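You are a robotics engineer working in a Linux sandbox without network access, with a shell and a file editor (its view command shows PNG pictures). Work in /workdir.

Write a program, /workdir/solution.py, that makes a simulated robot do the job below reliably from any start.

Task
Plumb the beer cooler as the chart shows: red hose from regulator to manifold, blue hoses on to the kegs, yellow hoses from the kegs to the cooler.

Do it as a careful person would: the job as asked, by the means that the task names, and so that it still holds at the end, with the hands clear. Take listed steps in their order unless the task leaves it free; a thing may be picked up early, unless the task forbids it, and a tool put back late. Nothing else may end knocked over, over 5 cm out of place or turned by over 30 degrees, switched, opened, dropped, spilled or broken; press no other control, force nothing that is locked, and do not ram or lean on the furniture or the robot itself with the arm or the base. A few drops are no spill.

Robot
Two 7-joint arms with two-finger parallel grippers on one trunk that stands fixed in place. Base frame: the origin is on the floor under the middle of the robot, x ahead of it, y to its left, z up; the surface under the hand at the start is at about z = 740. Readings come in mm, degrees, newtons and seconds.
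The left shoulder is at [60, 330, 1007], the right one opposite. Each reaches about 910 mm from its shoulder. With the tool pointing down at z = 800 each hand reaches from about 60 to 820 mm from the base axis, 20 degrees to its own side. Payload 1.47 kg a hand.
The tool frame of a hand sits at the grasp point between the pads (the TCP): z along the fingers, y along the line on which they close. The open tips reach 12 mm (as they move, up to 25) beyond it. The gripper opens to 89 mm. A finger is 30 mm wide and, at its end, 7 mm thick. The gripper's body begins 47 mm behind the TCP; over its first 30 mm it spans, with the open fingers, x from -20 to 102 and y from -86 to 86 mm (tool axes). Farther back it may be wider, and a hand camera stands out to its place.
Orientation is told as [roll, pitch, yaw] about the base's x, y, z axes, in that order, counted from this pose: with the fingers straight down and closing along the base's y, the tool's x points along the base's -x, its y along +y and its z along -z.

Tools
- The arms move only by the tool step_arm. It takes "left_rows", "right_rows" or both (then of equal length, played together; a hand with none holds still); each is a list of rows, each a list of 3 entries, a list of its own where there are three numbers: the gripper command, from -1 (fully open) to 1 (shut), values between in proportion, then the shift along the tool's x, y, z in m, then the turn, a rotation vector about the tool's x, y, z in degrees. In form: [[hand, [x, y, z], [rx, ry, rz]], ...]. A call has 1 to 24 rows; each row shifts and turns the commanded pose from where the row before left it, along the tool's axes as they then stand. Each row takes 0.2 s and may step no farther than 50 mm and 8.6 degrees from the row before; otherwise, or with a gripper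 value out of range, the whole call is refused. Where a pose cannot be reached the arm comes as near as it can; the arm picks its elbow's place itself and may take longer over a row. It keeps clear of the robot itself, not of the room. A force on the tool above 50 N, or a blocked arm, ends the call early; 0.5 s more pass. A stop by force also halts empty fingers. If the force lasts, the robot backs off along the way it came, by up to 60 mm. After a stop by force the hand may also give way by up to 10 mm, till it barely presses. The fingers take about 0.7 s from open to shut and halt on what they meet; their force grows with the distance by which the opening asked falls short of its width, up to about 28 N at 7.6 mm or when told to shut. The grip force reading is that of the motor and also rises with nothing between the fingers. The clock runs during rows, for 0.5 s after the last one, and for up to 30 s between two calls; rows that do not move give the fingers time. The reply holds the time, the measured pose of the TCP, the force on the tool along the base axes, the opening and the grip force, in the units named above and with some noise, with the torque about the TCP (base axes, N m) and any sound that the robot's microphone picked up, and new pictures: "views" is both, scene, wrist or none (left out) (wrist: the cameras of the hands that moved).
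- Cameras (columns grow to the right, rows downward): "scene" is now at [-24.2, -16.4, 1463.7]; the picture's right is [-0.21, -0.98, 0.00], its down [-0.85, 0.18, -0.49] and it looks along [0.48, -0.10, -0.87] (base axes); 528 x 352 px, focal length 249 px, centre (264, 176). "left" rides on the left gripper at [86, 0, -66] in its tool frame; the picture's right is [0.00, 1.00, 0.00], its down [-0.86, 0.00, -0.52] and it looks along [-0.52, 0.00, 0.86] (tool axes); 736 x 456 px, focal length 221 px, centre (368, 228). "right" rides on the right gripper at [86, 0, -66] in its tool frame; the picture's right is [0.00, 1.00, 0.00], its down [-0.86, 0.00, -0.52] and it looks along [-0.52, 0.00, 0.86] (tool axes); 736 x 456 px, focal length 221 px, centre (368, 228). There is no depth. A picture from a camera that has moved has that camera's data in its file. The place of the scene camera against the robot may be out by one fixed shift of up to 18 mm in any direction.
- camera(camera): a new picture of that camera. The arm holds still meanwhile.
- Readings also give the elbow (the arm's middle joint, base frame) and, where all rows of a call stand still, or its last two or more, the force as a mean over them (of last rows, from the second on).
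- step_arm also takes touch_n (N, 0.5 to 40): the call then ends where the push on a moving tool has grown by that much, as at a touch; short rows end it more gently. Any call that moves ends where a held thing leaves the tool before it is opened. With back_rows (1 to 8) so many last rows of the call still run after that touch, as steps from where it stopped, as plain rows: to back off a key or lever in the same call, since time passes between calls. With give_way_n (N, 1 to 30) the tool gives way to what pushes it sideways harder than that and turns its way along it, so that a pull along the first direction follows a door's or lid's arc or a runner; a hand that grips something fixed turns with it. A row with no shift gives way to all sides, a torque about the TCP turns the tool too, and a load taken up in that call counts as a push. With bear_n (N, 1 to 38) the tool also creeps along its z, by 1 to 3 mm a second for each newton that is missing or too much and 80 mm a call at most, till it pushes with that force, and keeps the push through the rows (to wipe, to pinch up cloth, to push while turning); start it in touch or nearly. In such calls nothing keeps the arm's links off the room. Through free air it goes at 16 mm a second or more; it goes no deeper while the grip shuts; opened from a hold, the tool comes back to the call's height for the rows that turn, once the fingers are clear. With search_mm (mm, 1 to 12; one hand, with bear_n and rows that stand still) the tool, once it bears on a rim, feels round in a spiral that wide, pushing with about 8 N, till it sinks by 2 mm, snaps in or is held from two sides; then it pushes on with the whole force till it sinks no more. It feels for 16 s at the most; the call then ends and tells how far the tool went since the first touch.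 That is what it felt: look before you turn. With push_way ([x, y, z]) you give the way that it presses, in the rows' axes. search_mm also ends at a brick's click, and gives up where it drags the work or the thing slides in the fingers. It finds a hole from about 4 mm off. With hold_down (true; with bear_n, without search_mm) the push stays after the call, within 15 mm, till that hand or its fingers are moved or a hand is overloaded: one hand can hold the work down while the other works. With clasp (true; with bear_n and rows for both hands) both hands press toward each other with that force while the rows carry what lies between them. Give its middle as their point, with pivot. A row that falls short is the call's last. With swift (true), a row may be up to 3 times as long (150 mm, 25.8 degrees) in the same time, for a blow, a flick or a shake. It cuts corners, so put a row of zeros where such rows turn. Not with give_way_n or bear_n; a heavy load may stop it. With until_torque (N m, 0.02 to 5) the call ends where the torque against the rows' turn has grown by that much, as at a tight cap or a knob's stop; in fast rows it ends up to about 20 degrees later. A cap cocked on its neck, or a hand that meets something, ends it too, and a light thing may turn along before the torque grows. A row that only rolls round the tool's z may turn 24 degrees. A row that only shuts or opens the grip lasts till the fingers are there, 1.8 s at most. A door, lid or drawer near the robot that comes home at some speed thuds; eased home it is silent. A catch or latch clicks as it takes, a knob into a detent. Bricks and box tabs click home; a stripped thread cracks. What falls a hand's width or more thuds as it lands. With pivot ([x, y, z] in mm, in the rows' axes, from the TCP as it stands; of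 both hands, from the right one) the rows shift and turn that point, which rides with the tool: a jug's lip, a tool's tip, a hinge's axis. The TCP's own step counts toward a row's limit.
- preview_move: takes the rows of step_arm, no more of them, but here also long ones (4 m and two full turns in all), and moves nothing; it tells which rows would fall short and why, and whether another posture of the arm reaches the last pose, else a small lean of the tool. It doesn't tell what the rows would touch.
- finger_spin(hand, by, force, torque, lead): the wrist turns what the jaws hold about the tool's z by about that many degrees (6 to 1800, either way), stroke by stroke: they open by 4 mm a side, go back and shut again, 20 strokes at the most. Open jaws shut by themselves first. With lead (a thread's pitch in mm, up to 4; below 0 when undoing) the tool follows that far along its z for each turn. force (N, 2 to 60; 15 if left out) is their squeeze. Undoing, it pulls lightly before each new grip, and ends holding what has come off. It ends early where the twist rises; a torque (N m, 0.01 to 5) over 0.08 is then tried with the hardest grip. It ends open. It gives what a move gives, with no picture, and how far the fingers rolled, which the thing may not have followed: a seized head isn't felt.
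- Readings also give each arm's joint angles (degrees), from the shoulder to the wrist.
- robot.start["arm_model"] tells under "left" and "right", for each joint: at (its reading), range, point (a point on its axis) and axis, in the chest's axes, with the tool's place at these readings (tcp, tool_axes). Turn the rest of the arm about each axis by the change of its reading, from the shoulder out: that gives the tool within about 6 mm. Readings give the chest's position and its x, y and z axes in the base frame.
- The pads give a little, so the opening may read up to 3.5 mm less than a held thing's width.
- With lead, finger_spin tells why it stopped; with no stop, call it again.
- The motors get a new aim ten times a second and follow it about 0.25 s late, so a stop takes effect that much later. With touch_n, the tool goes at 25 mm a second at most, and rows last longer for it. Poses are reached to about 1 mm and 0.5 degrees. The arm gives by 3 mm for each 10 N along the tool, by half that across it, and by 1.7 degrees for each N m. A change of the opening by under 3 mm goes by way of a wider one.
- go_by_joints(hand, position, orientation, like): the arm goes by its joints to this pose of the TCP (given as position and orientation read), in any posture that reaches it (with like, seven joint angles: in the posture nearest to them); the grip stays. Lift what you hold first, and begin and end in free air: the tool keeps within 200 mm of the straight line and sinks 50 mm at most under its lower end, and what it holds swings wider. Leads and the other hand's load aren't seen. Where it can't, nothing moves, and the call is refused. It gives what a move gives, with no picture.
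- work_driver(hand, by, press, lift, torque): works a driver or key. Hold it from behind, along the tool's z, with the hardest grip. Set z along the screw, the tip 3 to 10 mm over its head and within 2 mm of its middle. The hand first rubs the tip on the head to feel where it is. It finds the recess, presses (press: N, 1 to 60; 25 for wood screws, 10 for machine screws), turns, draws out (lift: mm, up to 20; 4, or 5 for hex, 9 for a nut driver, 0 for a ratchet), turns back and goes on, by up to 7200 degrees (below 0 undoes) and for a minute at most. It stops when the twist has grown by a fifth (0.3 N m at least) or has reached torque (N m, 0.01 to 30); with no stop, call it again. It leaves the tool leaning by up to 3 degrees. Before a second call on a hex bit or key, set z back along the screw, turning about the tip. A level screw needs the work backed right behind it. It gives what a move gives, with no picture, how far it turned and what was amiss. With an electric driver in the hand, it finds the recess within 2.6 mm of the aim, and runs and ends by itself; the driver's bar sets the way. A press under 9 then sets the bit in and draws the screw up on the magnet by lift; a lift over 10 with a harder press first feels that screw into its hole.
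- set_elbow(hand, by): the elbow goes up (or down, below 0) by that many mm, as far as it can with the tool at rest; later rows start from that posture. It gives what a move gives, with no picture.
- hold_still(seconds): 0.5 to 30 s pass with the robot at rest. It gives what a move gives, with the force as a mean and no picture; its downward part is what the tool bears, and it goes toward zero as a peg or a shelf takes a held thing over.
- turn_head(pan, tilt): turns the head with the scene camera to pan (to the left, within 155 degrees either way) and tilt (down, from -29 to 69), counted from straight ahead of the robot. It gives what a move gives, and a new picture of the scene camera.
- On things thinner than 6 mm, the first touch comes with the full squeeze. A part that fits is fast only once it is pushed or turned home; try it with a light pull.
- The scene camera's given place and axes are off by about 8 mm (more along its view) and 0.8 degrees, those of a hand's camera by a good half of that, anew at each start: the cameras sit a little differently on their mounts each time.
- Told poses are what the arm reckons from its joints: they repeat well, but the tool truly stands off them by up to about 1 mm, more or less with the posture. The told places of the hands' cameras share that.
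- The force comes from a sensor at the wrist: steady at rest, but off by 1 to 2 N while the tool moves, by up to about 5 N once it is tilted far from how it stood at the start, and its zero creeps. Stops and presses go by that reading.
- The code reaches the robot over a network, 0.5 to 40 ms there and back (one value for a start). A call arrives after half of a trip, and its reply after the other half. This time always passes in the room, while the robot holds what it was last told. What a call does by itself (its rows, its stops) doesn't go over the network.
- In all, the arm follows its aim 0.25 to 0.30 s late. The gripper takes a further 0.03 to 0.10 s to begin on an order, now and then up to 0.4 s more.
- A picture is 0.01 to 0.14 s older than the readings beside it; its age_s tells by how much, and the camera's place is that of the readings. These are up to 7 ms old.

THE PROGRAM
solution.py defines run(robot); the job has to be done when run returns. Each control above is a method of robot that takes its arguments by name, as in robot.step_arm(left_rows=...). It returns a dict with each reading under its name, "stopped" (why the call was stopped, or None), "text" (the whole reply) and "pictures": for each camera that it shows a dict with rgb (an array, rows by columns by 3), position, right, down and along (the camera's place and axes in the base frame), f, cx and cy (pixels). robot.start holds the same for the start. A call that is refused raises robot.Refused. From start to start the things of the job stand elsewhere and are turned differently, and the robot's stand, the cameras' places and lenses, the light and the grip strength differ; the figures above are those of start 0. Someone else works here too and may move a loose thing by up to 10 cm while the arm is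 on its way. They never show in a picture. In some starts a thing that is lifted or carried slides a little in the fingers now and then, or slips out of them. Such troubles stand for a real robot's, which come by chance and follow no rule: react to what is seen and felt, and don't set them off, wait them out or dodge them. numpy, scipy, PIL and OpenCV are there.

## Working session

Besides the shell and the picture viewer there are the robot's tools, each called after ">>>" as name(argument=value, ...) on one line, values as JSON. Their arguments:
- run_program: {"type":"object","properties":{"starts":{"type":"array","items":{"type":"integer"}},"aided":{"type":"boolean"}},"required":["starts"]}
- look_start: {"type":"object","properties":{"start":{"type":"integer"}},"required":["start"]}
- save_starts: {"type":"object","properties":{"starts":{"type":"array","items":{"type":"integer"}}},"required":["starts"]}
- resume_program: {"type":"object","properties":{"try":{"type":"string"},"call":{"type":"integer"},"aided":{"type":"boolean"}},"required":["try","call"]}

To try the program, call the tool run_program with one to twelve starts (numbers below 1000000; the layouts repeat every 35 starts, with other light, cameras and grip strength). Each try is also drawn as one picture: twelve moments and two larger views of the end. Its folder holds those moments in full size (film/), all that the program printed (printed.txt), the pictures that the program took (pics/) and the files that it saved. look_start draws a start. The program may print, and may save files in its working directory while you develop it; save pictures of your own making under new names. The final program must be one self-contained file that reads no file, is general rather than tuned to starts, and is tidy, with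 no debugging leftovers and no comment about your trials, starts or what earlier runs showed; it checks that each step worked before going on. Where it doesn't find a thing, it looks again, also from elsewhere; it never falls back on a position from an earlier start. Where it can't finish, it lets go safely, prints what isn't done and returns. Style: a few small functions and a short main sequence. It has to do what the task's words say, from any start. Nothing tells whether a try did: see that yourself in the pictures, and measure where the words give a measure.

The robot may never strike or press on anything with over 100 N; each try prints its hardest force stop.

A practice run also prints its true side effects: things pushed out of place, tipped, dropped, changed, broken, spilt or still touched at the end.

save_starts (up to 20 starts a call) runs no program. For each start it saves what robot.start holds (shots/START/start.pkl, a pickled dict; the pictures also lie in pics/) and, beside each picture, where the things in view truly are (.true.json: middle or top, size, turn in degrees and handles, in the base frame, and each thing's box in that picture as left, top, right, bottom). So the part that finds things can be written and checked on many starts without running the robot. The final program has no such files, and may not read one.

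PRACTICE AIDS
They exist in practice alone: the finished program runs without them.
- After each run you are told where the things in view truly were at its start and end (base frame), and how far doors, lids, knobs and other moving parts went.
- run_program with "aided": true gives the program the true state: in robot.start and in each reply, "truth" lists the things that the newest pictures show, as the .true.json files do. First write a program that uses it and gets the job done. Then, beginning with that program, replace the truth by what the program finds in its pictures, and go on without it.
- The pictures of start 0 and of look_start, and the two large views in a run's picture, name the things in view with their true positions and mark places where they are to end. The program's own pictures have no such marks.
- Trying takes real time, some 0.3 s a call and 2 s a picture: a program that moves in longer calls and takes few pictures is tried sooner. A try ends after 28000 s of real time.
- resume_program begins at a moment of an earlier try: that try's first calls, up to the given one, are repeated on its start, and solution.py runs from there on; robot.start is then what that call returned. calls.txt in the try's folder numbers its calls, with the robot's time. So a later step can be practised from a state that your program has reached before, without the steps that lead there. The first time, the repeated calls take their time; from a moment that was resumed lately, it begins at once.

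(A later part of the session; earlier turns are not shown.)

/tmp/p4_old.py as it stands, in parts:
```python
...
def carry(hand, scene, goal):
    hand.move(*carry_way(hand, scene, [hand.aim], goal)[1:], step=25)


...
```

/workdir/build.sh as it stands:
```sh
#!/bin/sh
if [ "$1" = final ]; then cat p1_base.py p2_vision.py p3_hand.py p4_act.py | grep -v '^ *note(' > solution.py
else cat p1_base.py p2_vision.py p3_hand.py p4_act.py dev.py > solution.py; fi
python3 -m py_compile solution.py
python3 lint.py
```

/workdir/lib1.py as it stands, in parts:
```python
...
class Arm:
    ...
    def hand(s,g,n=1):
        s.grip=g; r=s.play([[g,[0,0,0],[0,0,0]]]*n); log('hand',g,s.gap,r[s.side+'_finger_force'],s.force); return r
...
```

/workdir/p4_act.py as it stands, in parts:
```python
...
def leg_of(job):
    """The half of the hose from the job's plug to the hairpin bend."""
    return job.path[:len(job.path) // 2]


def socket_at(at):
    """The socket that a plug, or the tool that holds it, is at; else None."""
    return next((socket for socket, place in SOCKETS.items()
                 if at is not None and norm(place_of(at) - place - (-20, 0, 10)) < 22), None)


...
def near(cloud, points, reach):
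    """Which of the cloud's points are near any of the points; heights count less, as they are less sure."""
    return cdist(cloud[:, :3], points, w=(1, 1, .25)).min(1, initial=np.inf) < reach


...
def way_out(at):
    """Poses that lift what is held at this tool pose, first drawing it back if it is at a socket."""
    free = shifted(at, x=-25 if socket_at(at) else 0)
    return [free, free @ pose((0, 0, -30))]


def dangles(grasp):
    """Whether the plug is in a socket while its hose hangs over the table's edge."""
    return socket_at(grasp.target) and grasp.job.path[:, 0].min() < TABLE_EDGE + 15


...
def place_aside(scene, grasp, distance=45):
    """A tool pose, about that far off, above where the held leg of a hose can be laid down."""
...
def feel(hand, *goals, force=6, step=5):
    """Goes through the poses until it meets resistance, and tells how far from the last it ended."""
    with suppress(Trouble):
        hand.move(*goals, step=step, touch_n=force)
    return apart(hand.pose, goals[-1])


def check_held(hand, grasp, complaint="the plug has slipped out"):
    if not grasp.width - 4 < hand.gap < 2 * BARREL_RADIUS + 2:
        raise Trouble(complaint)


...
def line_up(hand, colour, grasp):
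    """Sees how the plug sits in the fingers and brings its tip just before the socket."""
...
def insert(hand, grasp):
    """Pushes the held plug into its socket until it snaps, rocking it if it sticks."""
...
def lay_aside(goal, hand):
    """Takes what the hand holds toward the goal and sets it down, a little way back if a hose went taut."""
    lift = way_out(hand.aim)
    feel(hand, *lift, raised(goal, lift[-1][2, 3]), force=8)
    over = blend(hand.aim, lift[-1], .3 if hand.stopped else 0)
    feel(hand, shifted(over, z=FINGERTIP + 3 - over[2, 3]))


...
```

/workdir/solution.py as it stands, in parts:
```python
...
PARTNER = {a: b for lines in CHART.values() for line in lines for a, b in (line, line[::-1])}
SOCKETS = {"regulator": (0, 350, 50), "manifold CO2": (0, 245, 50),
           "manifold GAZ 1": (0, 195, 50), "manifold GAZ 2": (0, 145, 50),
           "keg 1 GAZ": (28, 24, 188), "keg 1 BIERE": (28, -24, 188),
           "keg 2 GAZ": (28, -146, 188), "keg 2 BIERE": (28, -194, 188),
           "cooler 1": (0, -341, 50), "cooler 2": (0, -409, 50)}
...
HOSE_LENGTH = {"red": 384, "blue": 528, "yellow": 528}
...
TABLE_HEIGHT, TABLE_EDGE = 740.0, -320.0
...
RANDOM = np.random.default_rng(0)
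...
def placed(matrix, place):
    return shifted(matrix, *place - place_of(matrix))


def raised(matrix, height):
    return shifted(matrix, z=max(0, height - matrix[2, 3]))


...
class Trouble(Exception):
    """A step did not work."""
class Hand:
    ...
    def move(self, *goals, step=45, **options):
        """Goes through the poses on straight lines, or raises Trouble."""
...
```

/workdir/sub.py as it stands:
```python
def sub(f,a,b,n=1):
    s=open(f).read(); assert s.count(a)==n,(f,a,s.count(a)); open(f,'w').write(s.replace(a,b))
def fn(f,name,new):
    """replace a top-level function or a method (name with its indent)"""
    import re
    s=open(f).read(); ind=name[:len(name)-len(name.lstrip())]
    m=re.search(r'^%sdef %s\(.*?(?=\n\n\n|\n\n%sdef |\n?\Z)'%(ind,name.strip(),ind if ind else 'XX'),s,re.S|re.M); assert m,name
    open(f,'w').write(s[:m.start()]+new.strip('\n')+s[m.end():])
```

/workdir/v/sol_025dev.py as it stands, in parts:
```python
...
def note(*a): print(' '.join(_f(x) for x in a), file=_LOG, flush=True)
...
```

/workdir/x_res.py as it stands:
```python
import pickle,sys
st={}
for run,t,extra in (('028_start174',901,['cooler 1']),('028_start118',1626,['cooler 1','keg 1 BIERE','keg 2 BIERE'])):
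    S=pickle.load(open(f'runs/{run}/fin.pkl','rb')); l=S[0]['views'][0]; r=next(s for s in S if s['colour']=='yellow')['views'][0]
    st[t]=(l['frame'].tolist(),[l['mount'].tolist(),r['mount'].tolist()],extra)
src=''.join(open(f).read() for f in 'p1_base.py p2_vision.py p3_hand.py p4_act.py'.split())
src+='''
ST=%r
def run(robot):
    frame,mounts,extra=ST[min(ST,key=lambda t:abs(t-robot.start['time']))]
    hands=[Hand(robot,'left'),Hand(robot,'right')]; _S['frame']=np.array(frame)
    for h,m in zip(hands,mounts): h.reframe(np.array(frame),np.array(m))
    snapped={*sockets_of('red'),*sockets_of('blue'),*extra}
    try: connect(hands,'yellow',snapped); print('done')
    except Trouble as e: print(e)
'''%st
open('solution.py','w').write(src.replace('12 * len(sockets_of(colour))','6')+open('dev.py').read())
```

>>> resume_program(try="028_start118", call=562)

```text
start 118: the program ran to its end; ended at 1802 s after 78 calls; force stops 0; side effects: set yellow hose a on the floor; picture: runs/031_start118/film.png
truly, at the start (base frame, mm): red hose middle [363.0, 218.0, 744.0]; red hose plug middle [387.0, 95.0, 748.0], turned 40.0 degrees; red hose plug middle [425.0, 112.0, 748.0], turned 87.0 degrees; blue hose middle [276.0, 100.0, 756.0]; blue hose plug middle [393.0, -5.0, 748.0], turned 36.0 degrees; blue hose plug middle [404.0, 13.0, 748.0], turned 107.0 degrees; blue hose middle [214.0, 269.0, 744.0]; blue hose plug middle [224.0, 111.0, 748.0], turned -170.0 degrees; blue hose plug middle [266.0, 120.0, 748.0], turned -170.0 degrees; yellow hose middle [342.0, -182.0, 744.0]; yellow hose plug middle [319.0, -23.0, 748.0], turned 19.0 degrees; yellow hose plug middle [361.0, -28.0, 748.0], turned 90.0 degrees; yellow hose middle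 [302.0, -311.0, 744.0]; yellow hose plug middle [258.0, -158.0, 748.0], turned 35.0 degrees; yellow hose plug middle [299.0, -152.0, 748.0], turned 118.0 degrees
truly, at the end (base frame, mm): red hose middle [370.0, 298.0, 768.0]; red hose plug middle [488.0, 245.0, 790.0], turned -91.0 degrees; red hose plug middle [488.0, 350.0, 790.0], turned 120.0 degrees; blue hose middle [379.0, -25.0, 823.0]; blue hose plug middle [488.0, 144.0, 790.0], turned 95.0 degrees; blue hose plug middle [516.0, -146.0, 928.0], turned -78.0 degrees; blue hose middle [369.0, 75.0, 820.0]; blue hose plug middle [516.0, 24.0, 928.0], turned 102.0 degrees; blue hose plug middle [488.0, 195.0, 790.0], turned 90.0 degrees; yellow hose middle [384.0, -165.0, 823.0]; yellow hose plug middle [516.0, -24.0, 928.0], turned 89.0 degrees; yellow hose plug middle [488.0, -341.0, 790.0], turned 90.0 degrees
Looking again for yellow: no plug can be taken.
Looking again for yellow: no plug can be taken.
Looking again for yellow: stopped in row 17 (right hand): the force on the tool changed by as much as was asked; the commanded pose now lies on the row's line, as far along as the tool got.
Looking again for yellow: no plug can be taken.
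Looking again for yellow: no plug can be taken.
Looking again for yellow: no plug can be taken.
not every yellow plug could be brought home
```

```bash
cd /workdir && cp v/sol_028.py solution.py; wc -l v/set.txt; grep -- "->" v/set.txt; r=$(ls -d runs/031_*); grep -n "^==\|TROUBLE\|STOP\|HEARD\| plug yellow" $r/log.txt | sed 's/STOP stopped in row/ST/; s/(right hand).*//; s/it sank.*//' | cut -c1-175
```

```text
37 v/set.txt
169 10 yellow (-232 -139 11 y129 e5.5)->(-235 -137 8 y113 e1.6)
154 6 blue (-191 -17 8 y90 e5.0)->(-191 -17 8 y-86 e2.1)
154 12 blue (-186 -11 14 y11 e12.2)->(-189 -9 8 y-90 e5.0) (-184 -1 12 y-175 e12.2)->(-192 -6 8 y-95 e2.3)
154 7 blue (-191 -17 8 y90 e4.9)->(-191 -17 8 y-85 e2.4)
139 10 yellow (-305 -204 15 y145 e8.2)->(-312 -203 8 y111 e2.5)
146 3 blue (-213 140 8 y-68 e3.5)->(-212 140 8 y-88 e3.1)
18:!! TROUBLE yellow no plug can be taken
34:!! TROUBLE yellow no plug can be taken
53:== right yellow keg 2 BIERE INSERT <14.0 -194.0 188.0|0.0 0.0 0.0> 16.00 <-7.0 0.0 18.5|0.0 0.0 180.0> 28 0 layer 0 <7.0 -194.0 206.5|0.0 0.0 180.0>
61:   #40 t1706 R 7 <-17.6 -194.4 236.8|0.0 0.0 -180.0> F [0.1, -0.2, -1.3] gap 15.9 J [-87, 110, 31] HEARD pop
62:   #41 t1719 R 19 touch_n <-178.8 -164.3 476.6|0.1 0.4 -179.8> F [-1.3, -1.1, -8.2] gap 15.6 J [-95, 149, 52] ST 17 
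63:   #42 t1721 R 24 touch_n <-179.3 -165.1 482.3|0.4 0.6 -179.6> F [-2.3, -0.9, -12.3] gap 15.9 J [-94, 149, 52] ST 5 
67:   #46 t1742 R 20 touch_n <-178.2 -165.4 29.9|0.3 0.9 -179.6> F [0.8, -0.1, -0.1] gap 15.6 J [-83, 110, 52] ST 20 
69:   #48 t1753 R 23 touch_n <-177.8 -165.6 255.7|0.3 0.9 -179.6> F [0.3, -0.1, -0.9] gap 28.8 J [-98, 142, 58] HEARD thud, thud
70:!! TROUBLE yellow stopped in row 17 
85:!! TROUBLE yellow no plug can be taken
100:!! TROUBLE yellow no plug can be taken
115:!! TROUBLE yellow no plug can be taken
```

```bash
cd /workdir && python3 - <<'E'
from sub import *
fn('p4_act.py','plug_in','''
def plug_in(scene, grasp, lift, carry, hand):
    """Takes the held plug to its socket and pushes it home, or else puts it back on the table.

    A plug that was taken out of that socket goes straight back in if its hose is caught.
    """
    scene.snapped.discard(grasp.job.socket)
    try:
        hand.move(*way_out(hand.aim), step=10)
        caught = feel(hand, *lift, force=10, step=20) > 30 or hand.stopped
        check_held(hand, grasp)
        if caught and socket_at(grasp.target) != grasp.job.socket:
            raise Trouble("the plug could not be lifted")
        hand.move(*(carry[-1:] if caught else carry), step=20)
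        line_up(hand, scene.colour, grasp)
        insert(hand, grasp)
    except Trouble:
        if hand.gap > 2:
            lay_aside(place_aside(scene, grasp), hand)
        raise
    scene.snapped.add(grasp.job.socket)
''')
E
sed -i "s/'6'/'12'/" x_res.py; python3 x_res.py && python3 -m py_compile solution.py
```

```text
(no output)
```

>>> resume_program(try="028_start118", call=562)

```text
start 118: the program ran to its end; ended at 2041 s after 182 calls; force stops 0; side effects: set yellow hose is still touched; picture: runs/032_start118/film.png
truly, at the start (base frame, mm): red hose middle [363.0, 218.0, 744.0]; red hose plug middle [387.0, 95.0, 748.0], turned 40.0 degrees; red hose plug middle [425.0, 112.0, 748.0], turned 87.0 degrees; blue hose middle [276.0, 100.0, 756.0]; blue hose plug middle [393.0, -5.0, 748.0], turned 36.0 degrees; blue hose plug middle [404.0, 13.0, 748.0], turned 107.0 degrees; blue hose middle [214.0, 269.0, 744.0]; blue hose plug middle [224.0, 111.0, 748.0], turned -170.0 degrees; blue hose plug middle [266.0, 120.0, 748.0], turned -170.0 degrees; yellow hose middle [342.0, -182.0, 744.0]; yellow hose plug middle [319.0, -23.0, 748.0], turned 19.0 degrees; yellow hose plug middle [361.0, -28.0, 748.0], turned 90.0 degrees; yellow hose middle [302.0, -311.0, 744.0]; yellow hose plug middle [258.0, -158.0, 748.0], turned 35.0 degrees; yellow hose plug middle [299.0, -152.0, 748.0], turned 118.0 degrees
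truly, at the end (base frame, mm): red hose middle [370.0, 298.0, 768.0]; red hose plug middle [488.0, 245.0, 790.0], turned -91.0 degrees; red hose plug middle [488.0, 350.0, 790.0], turned 120.0 degrees; blue hose middle [380.0, -25.0, 822.0]; blue hose plug middle [516.0, -146.0, 928.0], turned -78.0 degrees; blue hose middle [369.0, 75.0, 820.0]; blue hose plug middle [516.0, 24.0, 928.0], turned 102.0 degrees; yellow hose middle [384.0, -164.0, 822.0]; yellow hose plug middle [516.0, -24.0, 928.0], turned 89.0 degrees; yellow hose plug middle [488.0, -341.0, 790.0], turned 90.0 degrees; yellow hose middle [277.0, -184.0, 787.0]; yellow hose plug middle [516.0, -194.0, 928.0], turned 89.0 degrees
Looking again for yellow: no plug can be taken.
Looking again for yellow: no plug can be taken.
Looking again for yellow: no plug can be taken.
Looking again for yellow: no plug can be taken.
Looking again for yellow: no plug can be taken.
Looking again for yellow: no plug can be taken.
Looking again for yellow: no plug can be taken.
Looking again for yellow: no plug can be taken.
not every yellow plug could be brought home
```

```bash
cd /workdir && cp v/sol_028.py solution.py; r=$(ls -d runs/032_*); grep -n "^==\|TROUBLE\|STOP\|HEARD\| plug yellow" $r/log.txt | sed 's/STOP stopped in row/ST/; s/(right hand).*//; s/it sank.*//' | cut -c1-175
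```

```text
18:!! TROUBLE yellow no plug can be taken
34:!! TROUBLE yellow no plug can be taken
53:== right yellow keg 2 BIERE INSERT <14.0 -194.0 188.0|0.0 0.0 0.0> 16.00 <-7.0 0.0 18.5|0.0 0.0 180.0> 28 0 layer 0 <7.0 -194.0 206.5|0.0 0.0 180.0>
61:   #40 t1702 R 7 <-18.0 -194.4 236.8|-0.2 0.0 179.9> F [0.1, -0.2, -1.3] gap 15.9 J [-90, 113, 29] HEARD pop
62:   #41 t1714 R 19 touch_n <-170.0 -166.9 473.5|0.1 0.0 -179.9> F [-1.4, -0.7, -7.9] gap 15.6 J [-97, 149, 50] ST 16 
67:   #45 t1725 R 4 bear_n search_mm <8.5 -193.2 207.6|0.1 -5.3 -180.0> F [-4.7, -1.0, 1.5] gap 15.6 J [-94, 105, 3] HEARD snap ST 4 
85:!! TROUBLE yellow no plug can be taken
101:!! TROUBLE yellow no plug can be taken
120:== right yellow keg 2 BIERE INSERT <14.0 -194.0 188.0|0.0 0.0 0.0> 16.00 <-7.0 0.0 18.5|0.0 0.0 180.0> 28 0 layer 0 <7.0 -194.0 206.5|0.0 0.0 180.0>
128:   #85 t1801 R 7 <-18.0 -194.1 236.9|0.0 0.0 179.9> F [-0.2, 0.1, -1.2] gap 15.9 J [-89, 112, 30] HEARD pop
129:   #86 t1814 R 20 touch_n <-164.7 -170.0 476.6|0.1 0.2 -180.0> F [-2.1, -0.4, -8.5] gap 15.6 J [-95, 147, 50] ST 16 
134:   #90 t1825 R 4 bear_n search_mm <8.9 -192.7 207.5|1.0 -6.4 179.9> F [-1.9, -0.2, -1.0] gap 15.6 J [-50, 73, 29] HEARD snap ST 4 
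152:!! TROUBLE yellow no plug can be taken
168:!! TROUBLE yellow no plug can be taken
187:== right yellow keg 2 BIERE INSERT <14.0 -194.0 188.0|0.0 0.0 0.0> 16.00 <-7.0 0.0 18.5|0.0 0.0 180.0> 28 0 layer 0 <7.0 -194.0 206.5|0.0 0.0 180.0>
195:   #130 t1910 R 6 <-18.1 -194.4 236.4|-0.1 0.2 179.9> F [-0.7, 0.0, -1.0] gap 15.9 J [-86, 110, 32] HEARD pop
196:   #131 t1924 R 20 touch_n <-180.8 -166.5 490.6|0.1 0.1 -180.0> F [-1.6, -0.4, -8.2] gap 15.6 J [-94, 149, 52] ST 18 
201:   #135 t1935 R 4 bear_n search_mm <9.2 -193.1 207.7|0.3 -5.5 -180.0> F [-3.4, -1.0, 0.0] gap 15.6 J [-55, 78, 31] HEARD snap ST 4 
219:!! TROUBLE yellow no plug can be taken
235:!! TROUBLE yellow no plug can be taken
254:== right yellow keg 2 BIERE INSERT <14.0 -194.0 188.0|0.0 0.0 0.0> 16.00 <-7.0 0.0 18.5|0.0 0.0 180.0> 28 0 layer 0 <7.0 -194.0 206.5|0.0 0.0 180.0>
262:   #175 t2014 R 7 <-18.0 -195.2 237.1|-0.1 -0.1 -180.0> F [-0.2, -0.3, -1.0] gap 15.6 J [-87, 111, 31] HEARD pop
263:   #176 t2026 R 20 touch_n <-164.6 -172.7 476.2|0.1 0.2 -179.9> F [-2.1, -0.3, -7.8] gap 15.6 J [-96, 148, 49] ST 16 
268:   #180 t2037 R 4 bear_n search_mm <8.6 -193.1 207.7|0.3 -5.6 -180.0> F [-1.4, 0.7, -0.5] gap 15.6 J [-52, 74, 28] HEARD snap ST 4 
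```

```bash
cd /workdir && python3 - <<'E'
from sub import *
fn('p4_act.py','summit','''
def summit(scene, grasp, goal):
    """Where a hose hangs free from its first plug. If it is begun anew, a random place, to make it lie otherwise."""
    bounds = ((TABLE_EDGE, 0, 0), (-210, .9, 35)) if dangles(grasp) else ((-230, .3, -45), (-160, .9, 35))
    x, share, z = RANDOM.uniform(*bounds) if socket_at(grasp.target) else (-160, .25, -45)
    y = (1 - share) * goal[1, 3] + share * SOCKETS[PARTNER[grasp.job.socket]][1]
    return np.array([x, y, HOSE_LENGTH[scene.colour] + z])
''')
fn('p4_act.py','high_way','''
def high_way(scene, grasp, start, goal):
    """Lift and carry for a hose's first plug: so high that the hose slides out from among the others.

    A dangling hose is drawn up near the table's edge and brought well in before it is lowered.
    The top leg of a pile is peeled back over its bend, if that is free, so as not to hook the hose below.
    """
    top, bend = summit(scene, grasp, goal), leg_of(grasp.job)[-1]
    if dangles(grasp):
        return [raised(start, .6 * top[2]), placed(start, top)], [placed(goal, (-90, *top[1:])), goal]
    if grasp.job.layer < 1 or near(scene.foreign, [bend], 70).sum() > 10:
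        return [raised(start, .6 * top[2]), placed(start, top)], [placed(goal, top), goal]
    top[2] += 20
    over_bend = bend.clip((-210, -450, top[2]), (-120, 420, top[2]))
    return [raised(start, 120), placed(start, over_bend)], [placed(start, top), placed(goal, top), goal]
''')
E
sed -i "s/'12'/'8'/" x_res.py; python3 x_res.py && python3 -m py_compile solution.py
```

```text
(no output)
```

>>> resume_program(try="028_start118", call=562)

```text
start 118: the program ran to its end; ended at 1956 s after 126 calls; force stops 0; side effects: none; picture: runs/033_start118/film.png
truly, at the start (base frame, mm): red hose middle [363.0, 218.0, 744.0]; red hose plug middle [387.0, 95.0, 748.0], turned 40.0 degrees; red hose plug middle [425.0, 112.0, 748.0], turned 87.0 degrees; blue hose middle [276.0, 100.0, 756.0]; blue hose plug middle [393.0, -5.0, 748.0], turned 36.0 degrees; blue hose plug middle [404.0, 13.0, 748.0], turned 107.0 degrees; blue hose middle [214.0, 269.0, 744.0]; blue hose plug middle [224.0, 111.0, 748.0], turned -170.0 degrees; blue hose plug middle [266.0, 120.0, 748.0], turned -170.0 degrees; yellow hose middle [342.0, -182.0, 744.0]; yellow hose plug middle [319.0, -23.0, 748.0], turned 19.0 degrees; yellow hose plug middle [361.0, -28.0, 748.0], turned 90.0 degrees; yellow hose middle [302.0, -311.0, 744.0]; yellow hose plug middle [258.0, -158.0, 748.0], turned 35.0 degrees; yellow hose plug middle [299.0, -152.0, 748.0], turned 118.0 degrees
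truly, at the end (base frame, mm): red hose middle [370.0, 298.0, 768.0]; red hose plug middle [488.0, 245.0, 790.0], turned -91.0 degrees; red hose plug middle [488.0, 350.0, 790.0], turned 120.0 degrees; blue hose middle [380.0, -25.0, 822.0]; blue hose plug middle [488.0, 144.0, 790.0], turned 95.0 degrees; blue hose plug middle [516.0, -146.0, 928.0], turned -78.0 degrees; blue hose middle [369.0, 75.0, 820.0]; blue hose plug middle [516.0, 24.0, 928.0], turned 102.0 degrees; blue hose plug middle [488.0, 195.0, 790.0], turned 90.0 degrees; yellow hose middle [385.0, -164.0, 822.0]; yellow hose plug middle [516.0, -24.0, 928.0], turned 89.0 degrees; yellow hose plug middle [488.0, -341.0, 790.0], turned 89.0 degrees; yellow hose middle [378.0, -208.0, 817.0]; yellow hose plug middle [516.0, -194.0, 928.0], turned 90.0 degrees; yellow hose plug middle [488.0, -86.0, 748.0], turned 145.0 degrees
Looking again for yellow: no plug can be taken.
Looking again for yellow: no plug can be taken.
Looking again for yellow: the plug did not snap in.
Looking again for yellow: no plug can be taken.
Looking again for yellow: no plug can be taken.
Looking again for yellow: no plug can be taken.
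Looking again for yellow: no plug can be taken.
not every yellow plug could be brought home
```

```bash
cd /workdir && cp v/sol_028.py solution.py; r=$(ls -d runs/033_*); grep -n "^==\|TROUBLE\|STOP\|HEARD\| plug yellow\| [45][0-9][0-9]\.[0-9]|" $r/log.txt | sed 's/STOP stopped in row/ST/; s/(right hand).*//; s/it sank.*//' | cut -c1-175
```

```text
18:!! TROUBLE yellow no plug can be taken
34:!! TROUBLE yellow no plug can be taken
61:== right yellow keg 2 BIERE INSERT <14.0 -194.0 188.0|0.0 0.0 0.0> 16.00 <-7.0 -5.2 20.9|-14.0 0.0 180.0> 28 0 layer 0 <7.0 -194.0 209.5|0.0 0.0 180.0>
69:   #43 t1704 R 6 <-18.1 -206.8 237.7|-14.0 -0.0 -179.9> F [0.5, -0.4, -1.0] gap 15.9 J [-78, 107, 45] HEARD pop
70:   #44 t1721 R 22 touch_n <-231.1 -306.7 553.3|-13.9 0.1 -179.9> F [0.2, 0.1, -3.0] gap 15.9 J [-97, 154, 51]
76:   #49 t1738 R 4 bear_n search_mm <10.2 -193.3 205.8|1.0 -9.6 -180.0> F [-4.4, -1.7, 1.7] gap 15.9 J [-53, 86, 43] ST 4 
91:!! TROUBLE yellow the plug did not snap in
105: plug yellow <-147.2 -375.2 11.5|0.0 16.6 -117.4> mis 0.09
106: plug yellow <-278.8 -302.6 8.0|0.0 0.0 -133.4> mis 0.08
111:== right yellow keg 2 BIERE INSERT <-147.2 -375.2 11.5|0.0 16.6 -117.4> 16.00 <-7.0 0.0 18.5|0.0 0.0 180.0> 28 0 layer 0 <7.0 -194.0 206.5|0.0 0.0 180.0>
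120:   #79 t1837 R 24 touch_n <-161.1 -248.5 482.8|0.2 -16.7 62.7> F [0.1, -0.1, -0.8] gap 15.6 J [-137, 160, 143]
126:   #84 t1852 R 4 bear_n search_mm <9.8 -193.0 207.5|0.7 -4.8 179.8> F [-3.2, -1.4, 0.4] gap 15.6 J [-57, 82, 34] HEARD snap ST 4 
143: plug yellow <-13.2 -87.6 8.0|0.0 -0.0 54.4> mis 0.11
145:!! TROUBLE yellow no plug can be taken
160: plug yellow <-13.2 -88.0 8.0|0.0 -0.0 54.4> mis 0.19
162:!! TROUBLE yellow no plug can be taken
177: plug yellow <-13.2 -88.4 8.0|0.0 -0.0 53.7> mis 0.18
179:!! TROUBLE yellow no plug can be taken
194: plug yellow <-13.2 -87.9 8.0|0.0 -0.0 54.4> mis 0.09
196:!! TROUBLE yellow no plug can be taken
```

```bash
cd /workdir && ./build.sh final && cp solution.py v/sol_034.py && grep -c "note(" solution.py; diff v/sol_028.py solution.py; awk 'length>120' solution.py | wc -l
```

```text
0
506,507c506,510
<     """The plug's pose: the way round that has a hose behind it, and flat on the table if that fits too."""
<     ways = [fit_plug(views, colour, plug @ pose(turn=(0, 0, yaw)), others) for yaw in (0, 180)]
---
>     """The plug's pose: turned so that it has a hose behind it, and flat on the table if that fits too."""
>     guesses = [plug, plug @ pose(turn=(0, 0, 180))]
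>     if misfit(views, colour, [plug], others)[0] > .2:
>         guesses += [pose((*plug[:2, 3], BARREL_RADIUS), (0, 0, yaw)) for yaw in range(30, 360, 60)]
>     ways = [fit_plug(views, colour, guess, others) for guess in guesses]
941a945,949
> def dangles(grasp):
>     """Whether the plug is in a socket while its hose hangs over the table's edge."""
>     return socket_at(grasp.target) and grasp.job.path[:, 0].min() < TABLE_EDGE + 15
> 
> 
944c952,953
<     x, share, z = RANDOM.uniform((-230, .3, -45), (-160, .9, 35)) if socket_at(grasp.target) else (-160, .25, -45)
---
>     bounds = ((TABLE_EDGE, 0, 0), (-210, .9, 35)) if dangles(grasp) else ((-230, .3, -45), (-160, .9, 35))
>     x, share, z = RANDOM.uniform(*bounds) if socket_at(grasp.target) else (-160, .25, -45)
951a961
>     A dangling hose is drawn up near the table's edge and brought well in before it is lowered.
954a965,966
>     if dangles(grasp):
>         return [raised(start, .6 * top[2]), placed(start, top)], [placed(goal, (-90, *top[1:])), goal]
1010a1023
>     inward = (grip[:, 0] - at[0, 3]).clip(None, 70)
1012c1025,1026
<     return moves[np.argsort(astray + stretch * tethered + upset * piled - room - travel)]
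---
>     overhangs = any(loose[0, 3] < TABLE_EDGE for loose in scene.loose)
>     return moves[np.argsort(astray + stretch * tethered + upset * piled - inward * overhangs - room - travel)]
1145c1159,1162
<     """Takes the held plug to its socket and pushes it home, or else puts it back on the table."""
---
>     """Takes the held plug to its socket and pushes it home, or else puts it back on the table.
> 
>     A plug that was taken out of that socket goes straight back in if its hose is caught.
>     """
1149,1150c1166,1170
<         hand.move(*lift, step=20, touch_n=10)
<         hand.move(*carry, step=20)
---
>         caught = feel(hand, *lift, force=10, step=20) > 30 or hand.stopped
>         check_held(hand, grasp)
>         if caught and socket_at(grasp.target) != grasp.job.socket:
>             raise Trouble("the plug could not be lifted")
>         hand.move(*(carry[-1:] if caught else carry), step=20)
0
```

>>> run_program(starts=[209,122,123,125,127,128,130,131,135,137,142])

```text
start 209: the program ran to its end; ended at 1514 s after 539 calls; force stops 0; side effects: none; picture: runs/034_start209/film.png
truly, at the start (base frame, mm): red hose middle [518.0, 185.0, 744.0]; red hose plug middle [450.0, 84.0, 748.0], turned -18.0 degrees; red hose plug middle [487.0, 63.0, 748.0], turned 129.0 degrees; blue hose middle [463.0, -10.0, 744.0]; blue hose plug middle [505.0, -123.0, 748.0], turned 77.0 degrees; blue hose plug middle [542.0, -143.0, 748.0], turned 110.0 degrees; blue hose middle [333.0, 178.0, 744.0]; blue hose plug middle [311.0, 21.0, 748.0], turned 153.0 degrees; blue hose plug middle [353.0, 21.0, 748.0], turned 37.0 degrees; yellow hose middle [384.0, -315.0, 747.0]; yellow hose plug middle [437.0, -168.0, 748.0], turned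 -35.0 degrees; yellow hose plug middle [505.0, -216.0, 750.0], turned -140.0 degrees; yellow hose middle [373.0, -371.0, 745.0]; yellow hose plug middle [237.0, -253.0, 748.0], turned -170.0 degrees; yellow hose plug middle [440.0, -204.0, 749.0], turned -122.0 degrees
truly, at the end (base frame, mm): red hose middle [421.0, 240.0, 769.0]; red hose plug middle [538.0, 195.0, 790.0], turned 88.0 degrees; red hose plug middle [538.0, 300.0, 790.0], turned -88.0 degrees; blue hose middle [483.0, -94.0, 810.0]; blue hose plug middle [538.0, 95.0, 790.0], turned 91.0 degrees; blue hose plug middle [566.0, -196.0, 928.0], turned -92.0 degrees; blue hose middle [420.0, 25.0, 819.0]; blue hose plug middle [566.0, -26.0, 928.0], turned -95.0 degrees; blue hose plug middle [538.0, 145.0, 790.0], turned 90.0 degrees; yellow hose middle [442.0, -212.0, 814.0]; yellow hose plug middle [538.0, -391.0, 790.0], turned -91.0 degrees; yellow hose plug middle [566.0, -74.0, 928.0], turned 95.0 degrees; yellow hose middle [425.0, -321.0, 814.0]; yellow hose plug middle [566.0, -244.0, 928.0], turned 84.0 degrees; yellow hose plug middle [538.0, -459.0, 790.0], turned 90.0 degrees
Looking again for red: something is under the fingers.
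Looking again for blue: something is under the fingers.
Looking again for blue: something is under the fingers.
Looking again for yellow: something is under the fingers.
All five hoses are plugged in as the chart shows.

start 122: the program ran to its end; ended at 1133 s after 428 calls; force stops 0; side effects: none; picture: runs/034_start122/film.png
truly, at the start (base frame, mm): red hose middle [517.0, 220.0, 744.0]; red hose plug middle [445.0, 120.0, 748.0], turned 15.0 degrees; red hose plug middle [483.0, 101.0, 748.0], turned 121.0 degrees; blue hose middle [352.0, 159.0, 744.0]; blue hose plug middle [378.0, 4.0, 748.0], turned 95.0 degrees; blue hose plug middle [415.0, 14.0, 748.0], turned 49.0 degrees; blue hose middle [251.0, 227.0, 745.0]; blue hose plug middle [244.0, 72.0, 750.0], turned -114.0 degrees; blue hose plug middle [269.0, 73.0, 748.0], turned 6.0 degrees; yellow hose middle [499.0, -231.0, 744.0]; yellow hose plug middle [448.0, -86.0, 748.0], turned 57.0 degrees; yellow hose plug middle [487.0, -70.0, 748.0], turned 76.0 degrees; yellow hose middle [321.0, -319.0, 744.0]; yellow hose plug middle [268.0, -170.0, 748.0], turned 36.0 degrees; yellow hose plug middle [309.0, -161.0, 748.0], turned 136.0 degrees
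truly, at the end (base frame, mm): red hose middle [420.0, 247.0, 769.0]; red hose plug middle [538.0, 195.0, 790.0], turned 59.0 degrees; red hose plug middle [538.0, 300.0, 790.0], turned 86.0 degrees; blue hose middle [436.0, -75.0, 813.0]; blue hose plug middle [566.0, -196.0, 927.0], turned 166.0 degrees; blue hose plug middle [538.0, 95.0, 790.0], turned 90.0 degrees; blue hose middle [415.0, 31.0, 829.0]; blue hose plug middle [538.0, 145.0, 790.0], turned -83.0 degrees; blue hose plug middle [566.0, -26.0, 928.0], turned -87.0 degrees; yellow hose middle [437.0, -208.0, 823.0]; yellow hose plug middle [566.0, -74.0, 928.0], turned 76.0 degrees; yellow hose plug middle [538.0, -391.0, 790.0], turned 90.0 degrees; yellow hose middle [424.0, -320.0, 816.0]; yellow hose plug middle [566.0, -244.0, 928.0], turned 70.0 degrees; yellow hose plug middle [538.0, -459.0, 790.0], turned 91.0 degrees
All five hoses are plugged in as the chart shows.

start 123: the program ran to its end; ended at 1284 s after 473 calls; force stops 0; side effects: none; picture: runs/034_start123/film.png
truly, at the start (base frame, mm): red hose middle [469.0, 335.0, 744.0]; red hose plug middle [492.0, 213.0, 748.0], turned 69.0 degrees; red hose plug middle [532.0, 228.0, 748.0], turned 162.0 degrees; blue hose middle [432.0, 244.0, 744.0]; blue hose plug middle [485.0, 94.0, 748.0], turned -180.0 degrees; blue hose plug middle [522.0, 113.0, 748.0], turned 63.0 degrees; blue hose middle [325.0, 385.0, 744.0]; blue hose plug middle [333.0, 227.0, 748.0], turned 164.0 degrees; blue hose plug middle [374.0, 234.0, 748.0], turned 47.0 degrees; yellow hose middle [555.0, -164.0, 744.0]; yellow hose plug middle [516.0, -18.0, 748.0], turned 66.0 degrees; yellow hose plug middle [555.0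, -3.0, 748.0], turned 31.0 degrees; yellow hose middle [383.0, -166.0, 744.0]; yellow hose plug middle [368.0, -8.0, 748.0], turned 22.0 degrees; yellow hose plug middle [410.0, -9.0, 748.0], turned 122.0 degrees
truly, at the end (base frame, mm): red hose middle [470.0, 398.0, 768.0]; red hose plug middle [588.0, 345.0, 790.0], turned -92.0 degrees; red hose plug middle [588.0, 450.0, 790.0], turned -176.0 degrees; blue hose middle [485.0, 75.0, 815.0]; blue hose plug middle [616.0, -46.0, 928.0], turned -175.0 degrees; blue hose plug middle [588.0, 245.0, 790.0], turned 91.0 degrees; blue hose middle [469.0, 175.0, 819.0]; blue hose plug middle [616.0, 124.0, 928.0], turned -114.0 degrees; blue hose plug middle [588.0, 295.0, 790.0], turned 90.0 degrees; yellow hose middle [486.0, -56.0, 825.0]; yellow hose plug middle [616.0, 76.0, 928.0], turned -80.0 degrees; yellow hose plug middle [588.0, -241.0, 790.0], turned 89.0 degrees; yellow hose middle [474.0, -171.0, 816.0]; yellow hose plug middle [616.0, -94.0, 928.0], turned -79.0 degrees; yellow hose plug middle [588.0, -309.0, 790.0], turned 90.0 degrees
Looking again for yellow: something is under the fingers.
All five hoses are plugged in as the chart shows.

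start 125: the program ran to its end; ended at 988 s after 381 calls; force stops 0; side effects: none; picture: runs/034_start125/film.png
truly, at the start (base frame, mm): red hose middle [460.0, 190.0, 744.0]; red hose plug middle [391.0, 93.0, 749.0], turned 6.0 degrees; red hose plug middle [424.0, 69.0, 748.0], turned 27.0 degrees; blue hose middle [346.0, 125.0, 744.0]; blue hose plug middle [393.0, -12.0, 748.0], turned 135.0 degrees; blue hose plug middle [434.0, -8.0, 748.0], turned 165.0 degrees; blue hose middle [221.0, 279.0, 744.0]; blue hose plug middle [252.0, 123.0, 748.0], turned -174.0 degrees; blue hose plug middle [292.0, 137.0, 748.0], turned 103.0 degrees; yellow hose middle [418.0, -280.0, 744.0]; yellow hose plug middle [352.0, -136.0, 748.0], turned 42.0 degrees; yellow hose plug middle [392.0, -124.0, 748.0], turned 141.0 degrees; yellow hose middle [248.0, -171.0, 744.0]; yellow hose plug middle [224.0, -14.0, 748.0], turned 26.0 degrees; yellow hose plug middle [266.0, -13.0, 748.0], turned 125.0 degrees
truly, at the end (base frame, mm): red hose middle [371.0, 286.0, 769.0]; red hose plug middle [488.0, 245.0, 790.0], turned 89.0 degrees; red hose plug middle [488.0, 350.0, 790.0], turned 98.0 degrees; blue hose middle [405.0, -27.0, 829.0]; blue hose plug middle [488.0, 145.0, 790.0], turned 89.0 degrees; blue hose plug middle [516.0, -146.0, 928.0], turned 91.0 degrees; blue hose middle [370.0, 75.0, 819.0]; blue hose plug middle [516.0, 24.0, 928.0], turned -93.0 degrees; blue hose plug middle [488.0, 195.0, 790.0], turned 90.0 degrees; yellow hose middle [386.0, -162.0, 821.0]; yellow hose plug middle [516.0, -24.0, 928.0], turned 88.0 degrees; yellow hose plug middle [488.0, -341.0, 790.0], turned 90.0 degrees; yellow hose middle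 [375.0, -271.0, 815.0]; yellow hose plug middle [516.0, -194.0, 928.0], turned -87.0 degrees; yellow hose plug middle [489.0, -409.0, 790.0], turned 90.0 degrees
All five hoses are plugged in as the chart shows.

start 127: the program ran to its end; ended at 1816 s after 630 calls; force stops 0; side effects: none; picture: runs/034_start127/film.png
truly, at the start (base frame, mm): red hose middle [400.0, 213.0, 744.0]; red hose plug middle [418.0, 90.0, 748.0], turned 60.0 degrees; red hose plug middle [458.0, 103.0, 748.0], turned 166.0 degrees; blue hose middle [308.0, 315.0, 744.0]; blue hose plug middle [305.0, 157.0, 748.0], turned 31.0 degrees; blue hose plug middle [347.0, 162.0, 748.0], turned 43.0 degrees; blue hose middle [260.0, 236.0, 744.0]; blue hose plug middle [258.0, 81.0, 748.0], turned 143.0 degrees; blue hose plug middle [300.0, 80.0, 748.0], turned 165.0 degrees; yellow hose middle [449.0, -229.0, 744.0]; yellow hose plug middle [352.0, -104.0, 749.0], turned 132.0 degrees; yellow hose plug middle [388.0, -83.0, 748.0], turned 139.0 degrees; yellow hose middle [314.0, -162.0, 744.0]; yellow hose plug middle [316.0, -22.0, 748.0], turned 69.0 degrees; yellow hose plug middle [356.0, -8.0, 748.0], turned 164.0 degrees
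truly, at the end (base frame, mm): red hose middle [370.0, 347.0, 768.0]; red hose plug middle [488.0, 295.0, 790.0], turned -102.0 degrees; red hose plug middle [488.0, 400.0, 790.0], turned 91.0 degrees; blue hose middle [382.0, 27.0, 814.0]; blue hose plug middle [516.0, -96.0, 927.0], turned -116.0 degrees; blue hose plug middle [488.0, 194.0, 790.0], turned 96.0 degrees; blue hose middle [369.0, 119.0, 825.0]; blue hose plug middle [516.0, 74.0, 928.0], turned 92.0 degrees; blue hose plug middle [488.0, 245.0, 790.0], turned 90.0 degrees; yellow hose middle [386.0, -112.0, 819.0]; yellow hose plug middle [516.0, 26.0, 928.0], turned 15.0 degrees; yellow hose plug middle [488.0, -291.0, 790.0], turned 89.0 degrees; yellow hose middle [389.0, -199.0, 818.0]; yellow hose plug middle [516.0, -144.0, 928.0], turned -75.0 degrees; yellow hose plug middle [488.0, -359.0, 790.0], turned 89.0 degrees
Looking again for blue: the hoses cannot be told apart.
Looking again for blue: the hoses cannot be told apart.
Looking again for yellow: something is under the fingers.
Looking again for yellow: something is under the fingers.
Looking again for yellow: something is under the fingers.
Looking again for yellow: something is under the fingers.
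Looking again for yellow: something is under the fingers.
Looking again for yellow: something is under the fingers.
All five hoses are plugged in as the chart shows.

start 128: the program ran to its end; ended at 970 s after 384 calls; force stops 0; side effects: none; picture: runs/034_start128/film.png
truly, at the start (base frame, mm): red hose middle [436.0, 173.0, 744.0]; red hose plug middle [443.0, 49.0, 748.0], turned 61.0 degrees; red hose plug middle [484.0, 59.0, 748.0], turned 154.0 degrees; blue hose middle [389.0, 76.0, 744.0]; blue hose plug middle [431.0, -76.0, 748.0], turned 176.0 degrees; blue hose plug middle [470.0, -60.0, 748.0], turned 60.0 degrees; blue hose middle [256.0, 238.0, 744.0]; blue hose plug middle [267.0, 80.0, 748.0], turned -173.0 degrees; blue hose plug middle [309.0, 88.0, 748.0], turned -178.0 degrees; yellow hose middle [400.0, -219.0, 744.0]; yellow hose plug middle [324.0, -80.0, 748.0], turned 38.0 degrees; yellow hose plug middle [364.0, -65.0, 748.0], turned 140.0 degrees; yellow hose middle [354.0, -339.0, 744.0]; yellow hose plug middle [308.0, -187.0, 748.0], turned 35.0 degrees; yellow hose plug middle [346.0, -181.0, 748.0], turned 161.0 degrees
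truly, at the end (base frame, mm): red hose middle [420.0, 248.0, 768.0]; red hose plug middle [538.0, 195.0, 790.0], turned -90.0 degrees; red hose plug middle [538.0, 300.0, 790.0], turned 93.0 degrees; blue hose middle [435.0, -75.0, 815.0]; blue hose plug middle [566.0, -196.0, 928.0], turned -111.0 degrees; blue hose plug middle [538.0, 95.0, 790.0], turned 90.0 degrees; blue hose middle [419.0, 26.0, 819.0]; blue hose plug middle [566.0, -26.0, 928.0], turned -108.0 degrees; blue hose plug middle [538.0, 145.0, 790.0], turned 90.0 degrees; yellow hose middle [435.0, -213.0, 822.0]; yellow hose plug middle [566.0, -74.0, 928.0], turned -37.0 degrees; yellow hose plug middle [538.0, -391.0, 790.0], turned 90.0 degrees; yellow hose middle [425.0, -320.0, 814.0]; yellow hose plug middle [566.0, -244.0, 928.0], turned -82.0 degrees; yellow hose plug middle [538.0, -459.0, 790.0], turned 90.0 degrees
All five hoses are plugged in as the chart shows.

start 130: the program ran to its end; ended at 1469 s after 551 calls; force stops 0; side effects: none; picture: runs/034_start130/film.png
truly, at the start (base frame, mm): red hose middle [458.0, 187.0, 744.0]; red hose plug middle [498.0, 70.0, 748.0], turned -169.0 degrees; red hose plug middle [534.0, 90.0, 748.0], turned -165.0 degrees; blue hose middle [553.0, 117.0, 746.0]; blue hose plug middle [491.0, -23.0, 748.0], turned 139.0 degrees; blue hose plug middle [529.0, -40.0, 748.0], turned 26.0 degrees; blue hose middle [400.0, 101.0, 745.0]; blue hose plug middle [370.0, -54.0, 748.0], turned 174.0 degrees; blue hose plug middle [395.0, -56.0, 748.0], turned 172.0 degrees; yellow hose middle [513.0, -290.0, 744.0]; yellow hose plug middle [550.0, -143.0, 748.0], turned 26.0 degrees; yellow hose plug middle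 [592.0, -150.0, 748.0], turned 46.0 degrees; yellow hose middle [346.0, -351.0, 744.0]; yellow hose plug middle [350.0, -192.0, 748.0], turned 15.0 degrees; yellow hose plug middle [391.0, -199.0, 748.0], turned 115.0 degrees
truly, at the end (base frame, mm): red hose middle [470.0, 248.0, 768.0]; red hose plug middle [588.0, 195.0, 790.0], turned 108.0 degrees; red hose plug middle [588.0, 300.0, 790.0], turned 87.0 degrees; blue hose middle [479.0, -75.0, 821.0]; blue hose plug middle [616.0, -196.0, 928.0], turned -99.0 degrees; blue hose plug middle [588.0, 95.0, 790.0], turned 90.0 degrees; blue hose middle [477.0, 23.0, 809.0]; blue hose plug middle [616.0, -26.0, 928.0], turned -95.0 degrees; blue hose plug middle [588.0, 145.0, 790.0], turned 82.0 degrees; yellow hose middle [485.0, -207.0, 830.0]; yellow hose plug middle [616.0, -74.0, 928.0], turned -86.0 degrees; yellow hose plug middle [588.0, -391.0, 790.0], turned 90.0 degrees; yellow hose middle [474.0, -321.0, 816.0]; yellow hose plug middle [616.0, -244.0, 928.0], turned -71.0 degrees; yellow hose plug middle [588.0, -459.0, 790.0], turned 90.0 degrees
Looking again for blue: something is under the fingers.
Looking again for blue: something is under the fingers.
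Looking again for blue: something is under the fingers.
All five hoses are plugged in as the chart shows.

start 131: the program ran to its end; ended at 1115 s after 412 calls; force stops 0; side effects: none; picture: runs/034_start131/film.png
truly, at the start (base frame, mm): red hose middle [480.0, 376.0, 744.0]; red hose plug middle [525.0, 261.0, 748.0], turned 37.0 degrees; red hose plug middle [561.0, 283.0, 748.0], turned 177.0 degrees; blue hose middle [517.0, 242.0, 744.0]; blue hose plug middle [542.0, 130.0, 748.0], turned 5.0 degrees; blue hose plug middle [579.0, 109.0, 748.0], turned 97.0 degrees; blue hose middle [323.0, 226.0, 744.0]; blue hose plug middle [328.0, 67.0, 748.0], turned 163.0 degrees; blue hose plug middle [369.0, 74.0, 748.0], turned 46.0 degrees; yellow hose middle [555.0, -249.0, 745.0]; yellow hose plug middle [480.0, -109.0, 748.0], turned -114.0 degrees; yellow hose plug middle [527.0, -93.0, 748.0], turned -168.0 degrees; yellow hose middle [482.0, -137.0, 744.0]; yellow hose plug middle [415.0, 7.0, 748.0], turned 49.0 degrees; yellow hose plug middle [456.0, 18.0, 748.0], turned -176.0 degrees
truly, at the end (base frame, mm): red hose middle [470.0, 348.0, 768.0]; red hose plug middle [588.0, 295.0, 790.0], turned -91.0 degrees; red hose plug middle [588.0, 400.0, 790.0], turned 87.0 degrees; blue hose middle [505.0, 7.0, 812.0]; blue hose plug middle [616.0, -96.0, 928.0], turned 92.0 degrees; blue hose plug middle [588.0, 195.0, 790.0], turned 91.0 degrees; blue hose middle [469.0, 125.0, 820.0]; blue hose plug middle [616.0, 74.0, 928.0], turned 109.0 degrees; blue hose plug middle [588.0, 245.0, 790.0], turned 90.0 degrees; yellow hose middle [487.0, -112.0, 819.0]; yellow hose plug middle [616.0, 26.0, 928.0], turned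 83.0 degrees; yellow hose middle [475.0, -220.0, 815.0]; yellow hose plug middle [616.0, -144.0, 928.0], turned 88.0 degrees; yellow hose plug middle [588.0, -359.0, 790.0], turned 90.0 degrees
All five hoses are plugged in as the chart shows.

start 135: the program ran to its end; ended at 1144 s after 431 calls; force stops 0; side effects: none; picture: runs/034_start135/film.png
truly, at the start (base frame, mm): red hose middle [487.0, 275.0, 747.0]; red hose plug middle [409.0, 180.0, 748.0], turned 9.0 degrees; red hose plug middle [446.0, 159.0, 748.0], turned 48.0 degrees; blue hose middle [421.0, 212.0, 744.0]; blue hose plug middle [312.0, 97.0, 749.0], turned 30.0 degrees; blue hose plug middle [346.0, 72.0, 748.0], turned 5.0 degrees; blue hose middle [279.0, 130.0, 744.0]; blue hose plug middle [285.0, -11.0, 748.0], turned 79.0 degrees; blue hose plug middle [325.0, -22.0, 748.0], turned 4.0 degrees; yellow hose middle [413.0, -166.0, 744.0]; yellow hose plug middle [409.0, -8.0, 748.0], turned 18.0 degrees; yellow hose plug middle [451.0, -13.0, 748.0], turned 118.0 degrees; yellow hose middle [306.0, -308.0, 744.0]; yellow hose plug middle [269.0, -154.0, 748.0], turned 30.0 degrees; yellow hose plug middle [311.0, -149.0, 748.0], turned 130.0 degrees
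truly, at the end (base frame, mm): red hose middle [370.0, 298.0, 770.0]; red hose plug middle [488.0, 245.0, 790.0], turned -91.0 degrees; red hose plug middle [488.0, 350.0, 790.0], turned 88.0 degrees; blue hose middle [385.0, -19.0, 818.0]; blue hose plug middle [516.0, -146.0, 928.0], turned -91.0 degrees; blue hose plug middle [488.0, 145.0, 790.0], turned 81.0 degrees; blue hose middle [395.0, 63.0, 811.0]; blue hose plug middle [488.0, 195.0, 790.0], turned 89.0 degrees; blue hose plug middle [516.0, 24.0, 928.0], turned 95.0 degrees; yellow hose middle [387.0, -161.0, 820.0]; yellow hose plug middle [516.0, -24.0, 928.0], turned 87.0 degrees; yellow hose plug middle [488.0, -341.0, 790.0], turned 90.0 degrees; yellow hose middle [374.0, -270.0, 816.0]; yellow hose plug middle [516.0, -194.0, 928.0], turned -78.0 degrees; yellow hose plug middle [488.0, -409.0, 790.0], turned 90.0 degrees
Looking again for blue: something is under the fingers.
Looking again for blue: the arm fell short.
All five hoses are plugged in as the chart shows.

start 137: the program ran to its end; ended at 1348 s after 513 calls; force stops 0; side effects: none; picture: runs/034_start137/film.png
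truly, at the start (base frame, mm): red hose middle [400.0, 351.0, 747.0]; red hose plug middle [428.0, 231.0, 748.0], turned -171.0 degrees; red hose plug middle [450.0, 244.0, 750.0], turned -107.0 degrees; blue hose middle [433.0, 227.0, 748.0]; blue hose plug middle [356.0, 90.0, 748.0], turned -22.0 degrees; blue hose plug middle [396.0, 74.0, 748.0], turned -19.0 degrees; blue hose middle [323.0, 287.0, 744.0]; blue hose plug middle [248.0, 147.0, 748.0], turned 138.0 degrees; blue hose plug middle [286.0, 132.0, 748.0], turned 40.0 degrees; yellow hose middle [466.0, -175.0, 744.0]; yellow hose plug middle [406.0, -37.0, 748.0], turned 78.0 degrees; yellow hose plug middle [442.0, -15.0, 748.0], turned 49.0 degrees; yellow hose middle [288.0, -179.0, 744.0]; yellow hose plug middle [244.0, -27.0, 748.0], turned 33.0 degrees; yellow hose plug middle [286.0, -21.0, 748.0], turned 133.0 degrees
truly, at the end (base frame, mm): red hose middle [370.0, 348.0, 772.0]; red hose plug middle [488.0, 400.0, 790.0], turned -88.0 degrees; red hose plug middle [488.0, 295.0, 790.0], turned 75.0 degrees; blue hose middle [384.0, 25.0, 812.0]; blue hose plug middle [516.0, -96.0, 928.0], turned -93.0 degrees; blue hose plug middle [488.0, 195.0, 790.0], turned 90.0 degrees; blue hose middle [369.0, 125.0, 820.0]; blue hose plug middle [516.0, 74.0, 928.0], turned 94.0 degrees; blue hose plug middle [488.0, 245.0, 790.0], turned 90.0 degrees; yellow hose middle [389.0, -106.0, 825.0]; yellow hose plug middle [516.0, 26.0, 928.0], turned -87.0 degrees; yellow hose plug middle [488.0, -291.0, 790.0], turned 90.0 degrees; yellow hose middle [370.0, -226.0, 825.0]; yellow hose plug middle [488.0, -359.0, 790.0], turned -99.0 degrees; yellow hose plug middle [516.0, -144.0, 928.0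], turned 95.0 degrees
Looking again for yellow: something is under the fingers.
Looking again for yellow: the arm fell short.
All five hoses are plugged in as the chart shows.

start 142: the program ran to its end; ended at 1638 s after 614 calls; force stops 0; side effects: none; picture: runs/034_start142/film.png
truly, at the start (base frame, mm): red hose middle [449.0, 302.0, 745.0]; red hose plug middle [386.0, 198.0, 749.0], turned -98.0 degrees; red hose plug middle [427.0, 178.0, 748.0], turned 38.0 degrees; blue hose middle [403.0, 140.0, 747.0]; blue hose plug middle [344.0, -5.0, 748.0], turned 6.0 degrees; blue hose plug middle [385.0, -17.0, 748.0], turned -15.0 degrees; blue hose middle [351.0, 248.0, 746.0]; blue hose plug middle [236.0, 137.0, 748.0], turned -40.0 degrees; blue hose plug middle [270.0, 115.0, 748.0], turned -38.0 degrees; yellow hose middle [450.0, -253.0, 744.0]; yellow hose plug middle [421.0, -111.0, 748.0], turned 133.0 degrees; yellow hose plug middle [459.0, -93.0, 748.0], turned 52.0 degrees; yellow hose middle [295.0, -234.0, 744.0]; yellow hose plug middle [259.0, -80.0, 748.0], turned 30.0 degrees; yellow hose plug middle [301.0, -76.0, 748.0], turned 130.0 degrees
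truly, at the end (base frame, mm): red hose middle [370.0, 297.0, 768.0]; red hose plug middle [488.0, 245.0, 790.0], turned -92.0 degrees; red hose plug middle [488.0, 350.0, 790.0], turned 13.0 degrees; blue hose middle [385.0, -27.0, 811.0]; blue hose plug middle [516.0, -146.0, 928.0], turned 92.0 degrees; blue hose plug middle [488.0, 145.0, 790.0], turned 91.0 degrees; blue hose middle [378.0, 80.0, 811.0]; blue hose plug middle [488.0, 195.0, 790.0], turned -90.0 degrees; blue hose plug middle [516.0, 24.0, 928.0], turned 90.0 degrees; yellow hose middle [390.0, -152.0, 825.0]; yellow hose plug middle [516.0, -24.0, 928.0], turned -75.0 degrees; yellow hose plug middle [488.0, -341.0, 790.0], turned 90.0 degrees; yellow hose middle [374.0, -270.0, 816.0]; yellow hose plug middle [516.0, -194.0, 928.0], turned 81.0 degrees; yellow hose plug middle [488.0, -409.0, 790.0], turned 90.0 degrees
Looking again for yellow: no plug can be taken.
Looking again for yellow: something is under the fingers.
Looking again for yellow: something is under the fingers.
Looking again for yellow: something is under the fingers.
Looking again for yellow: something is under the fingers.
All five hoses are plugged in as the chart shows.
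```

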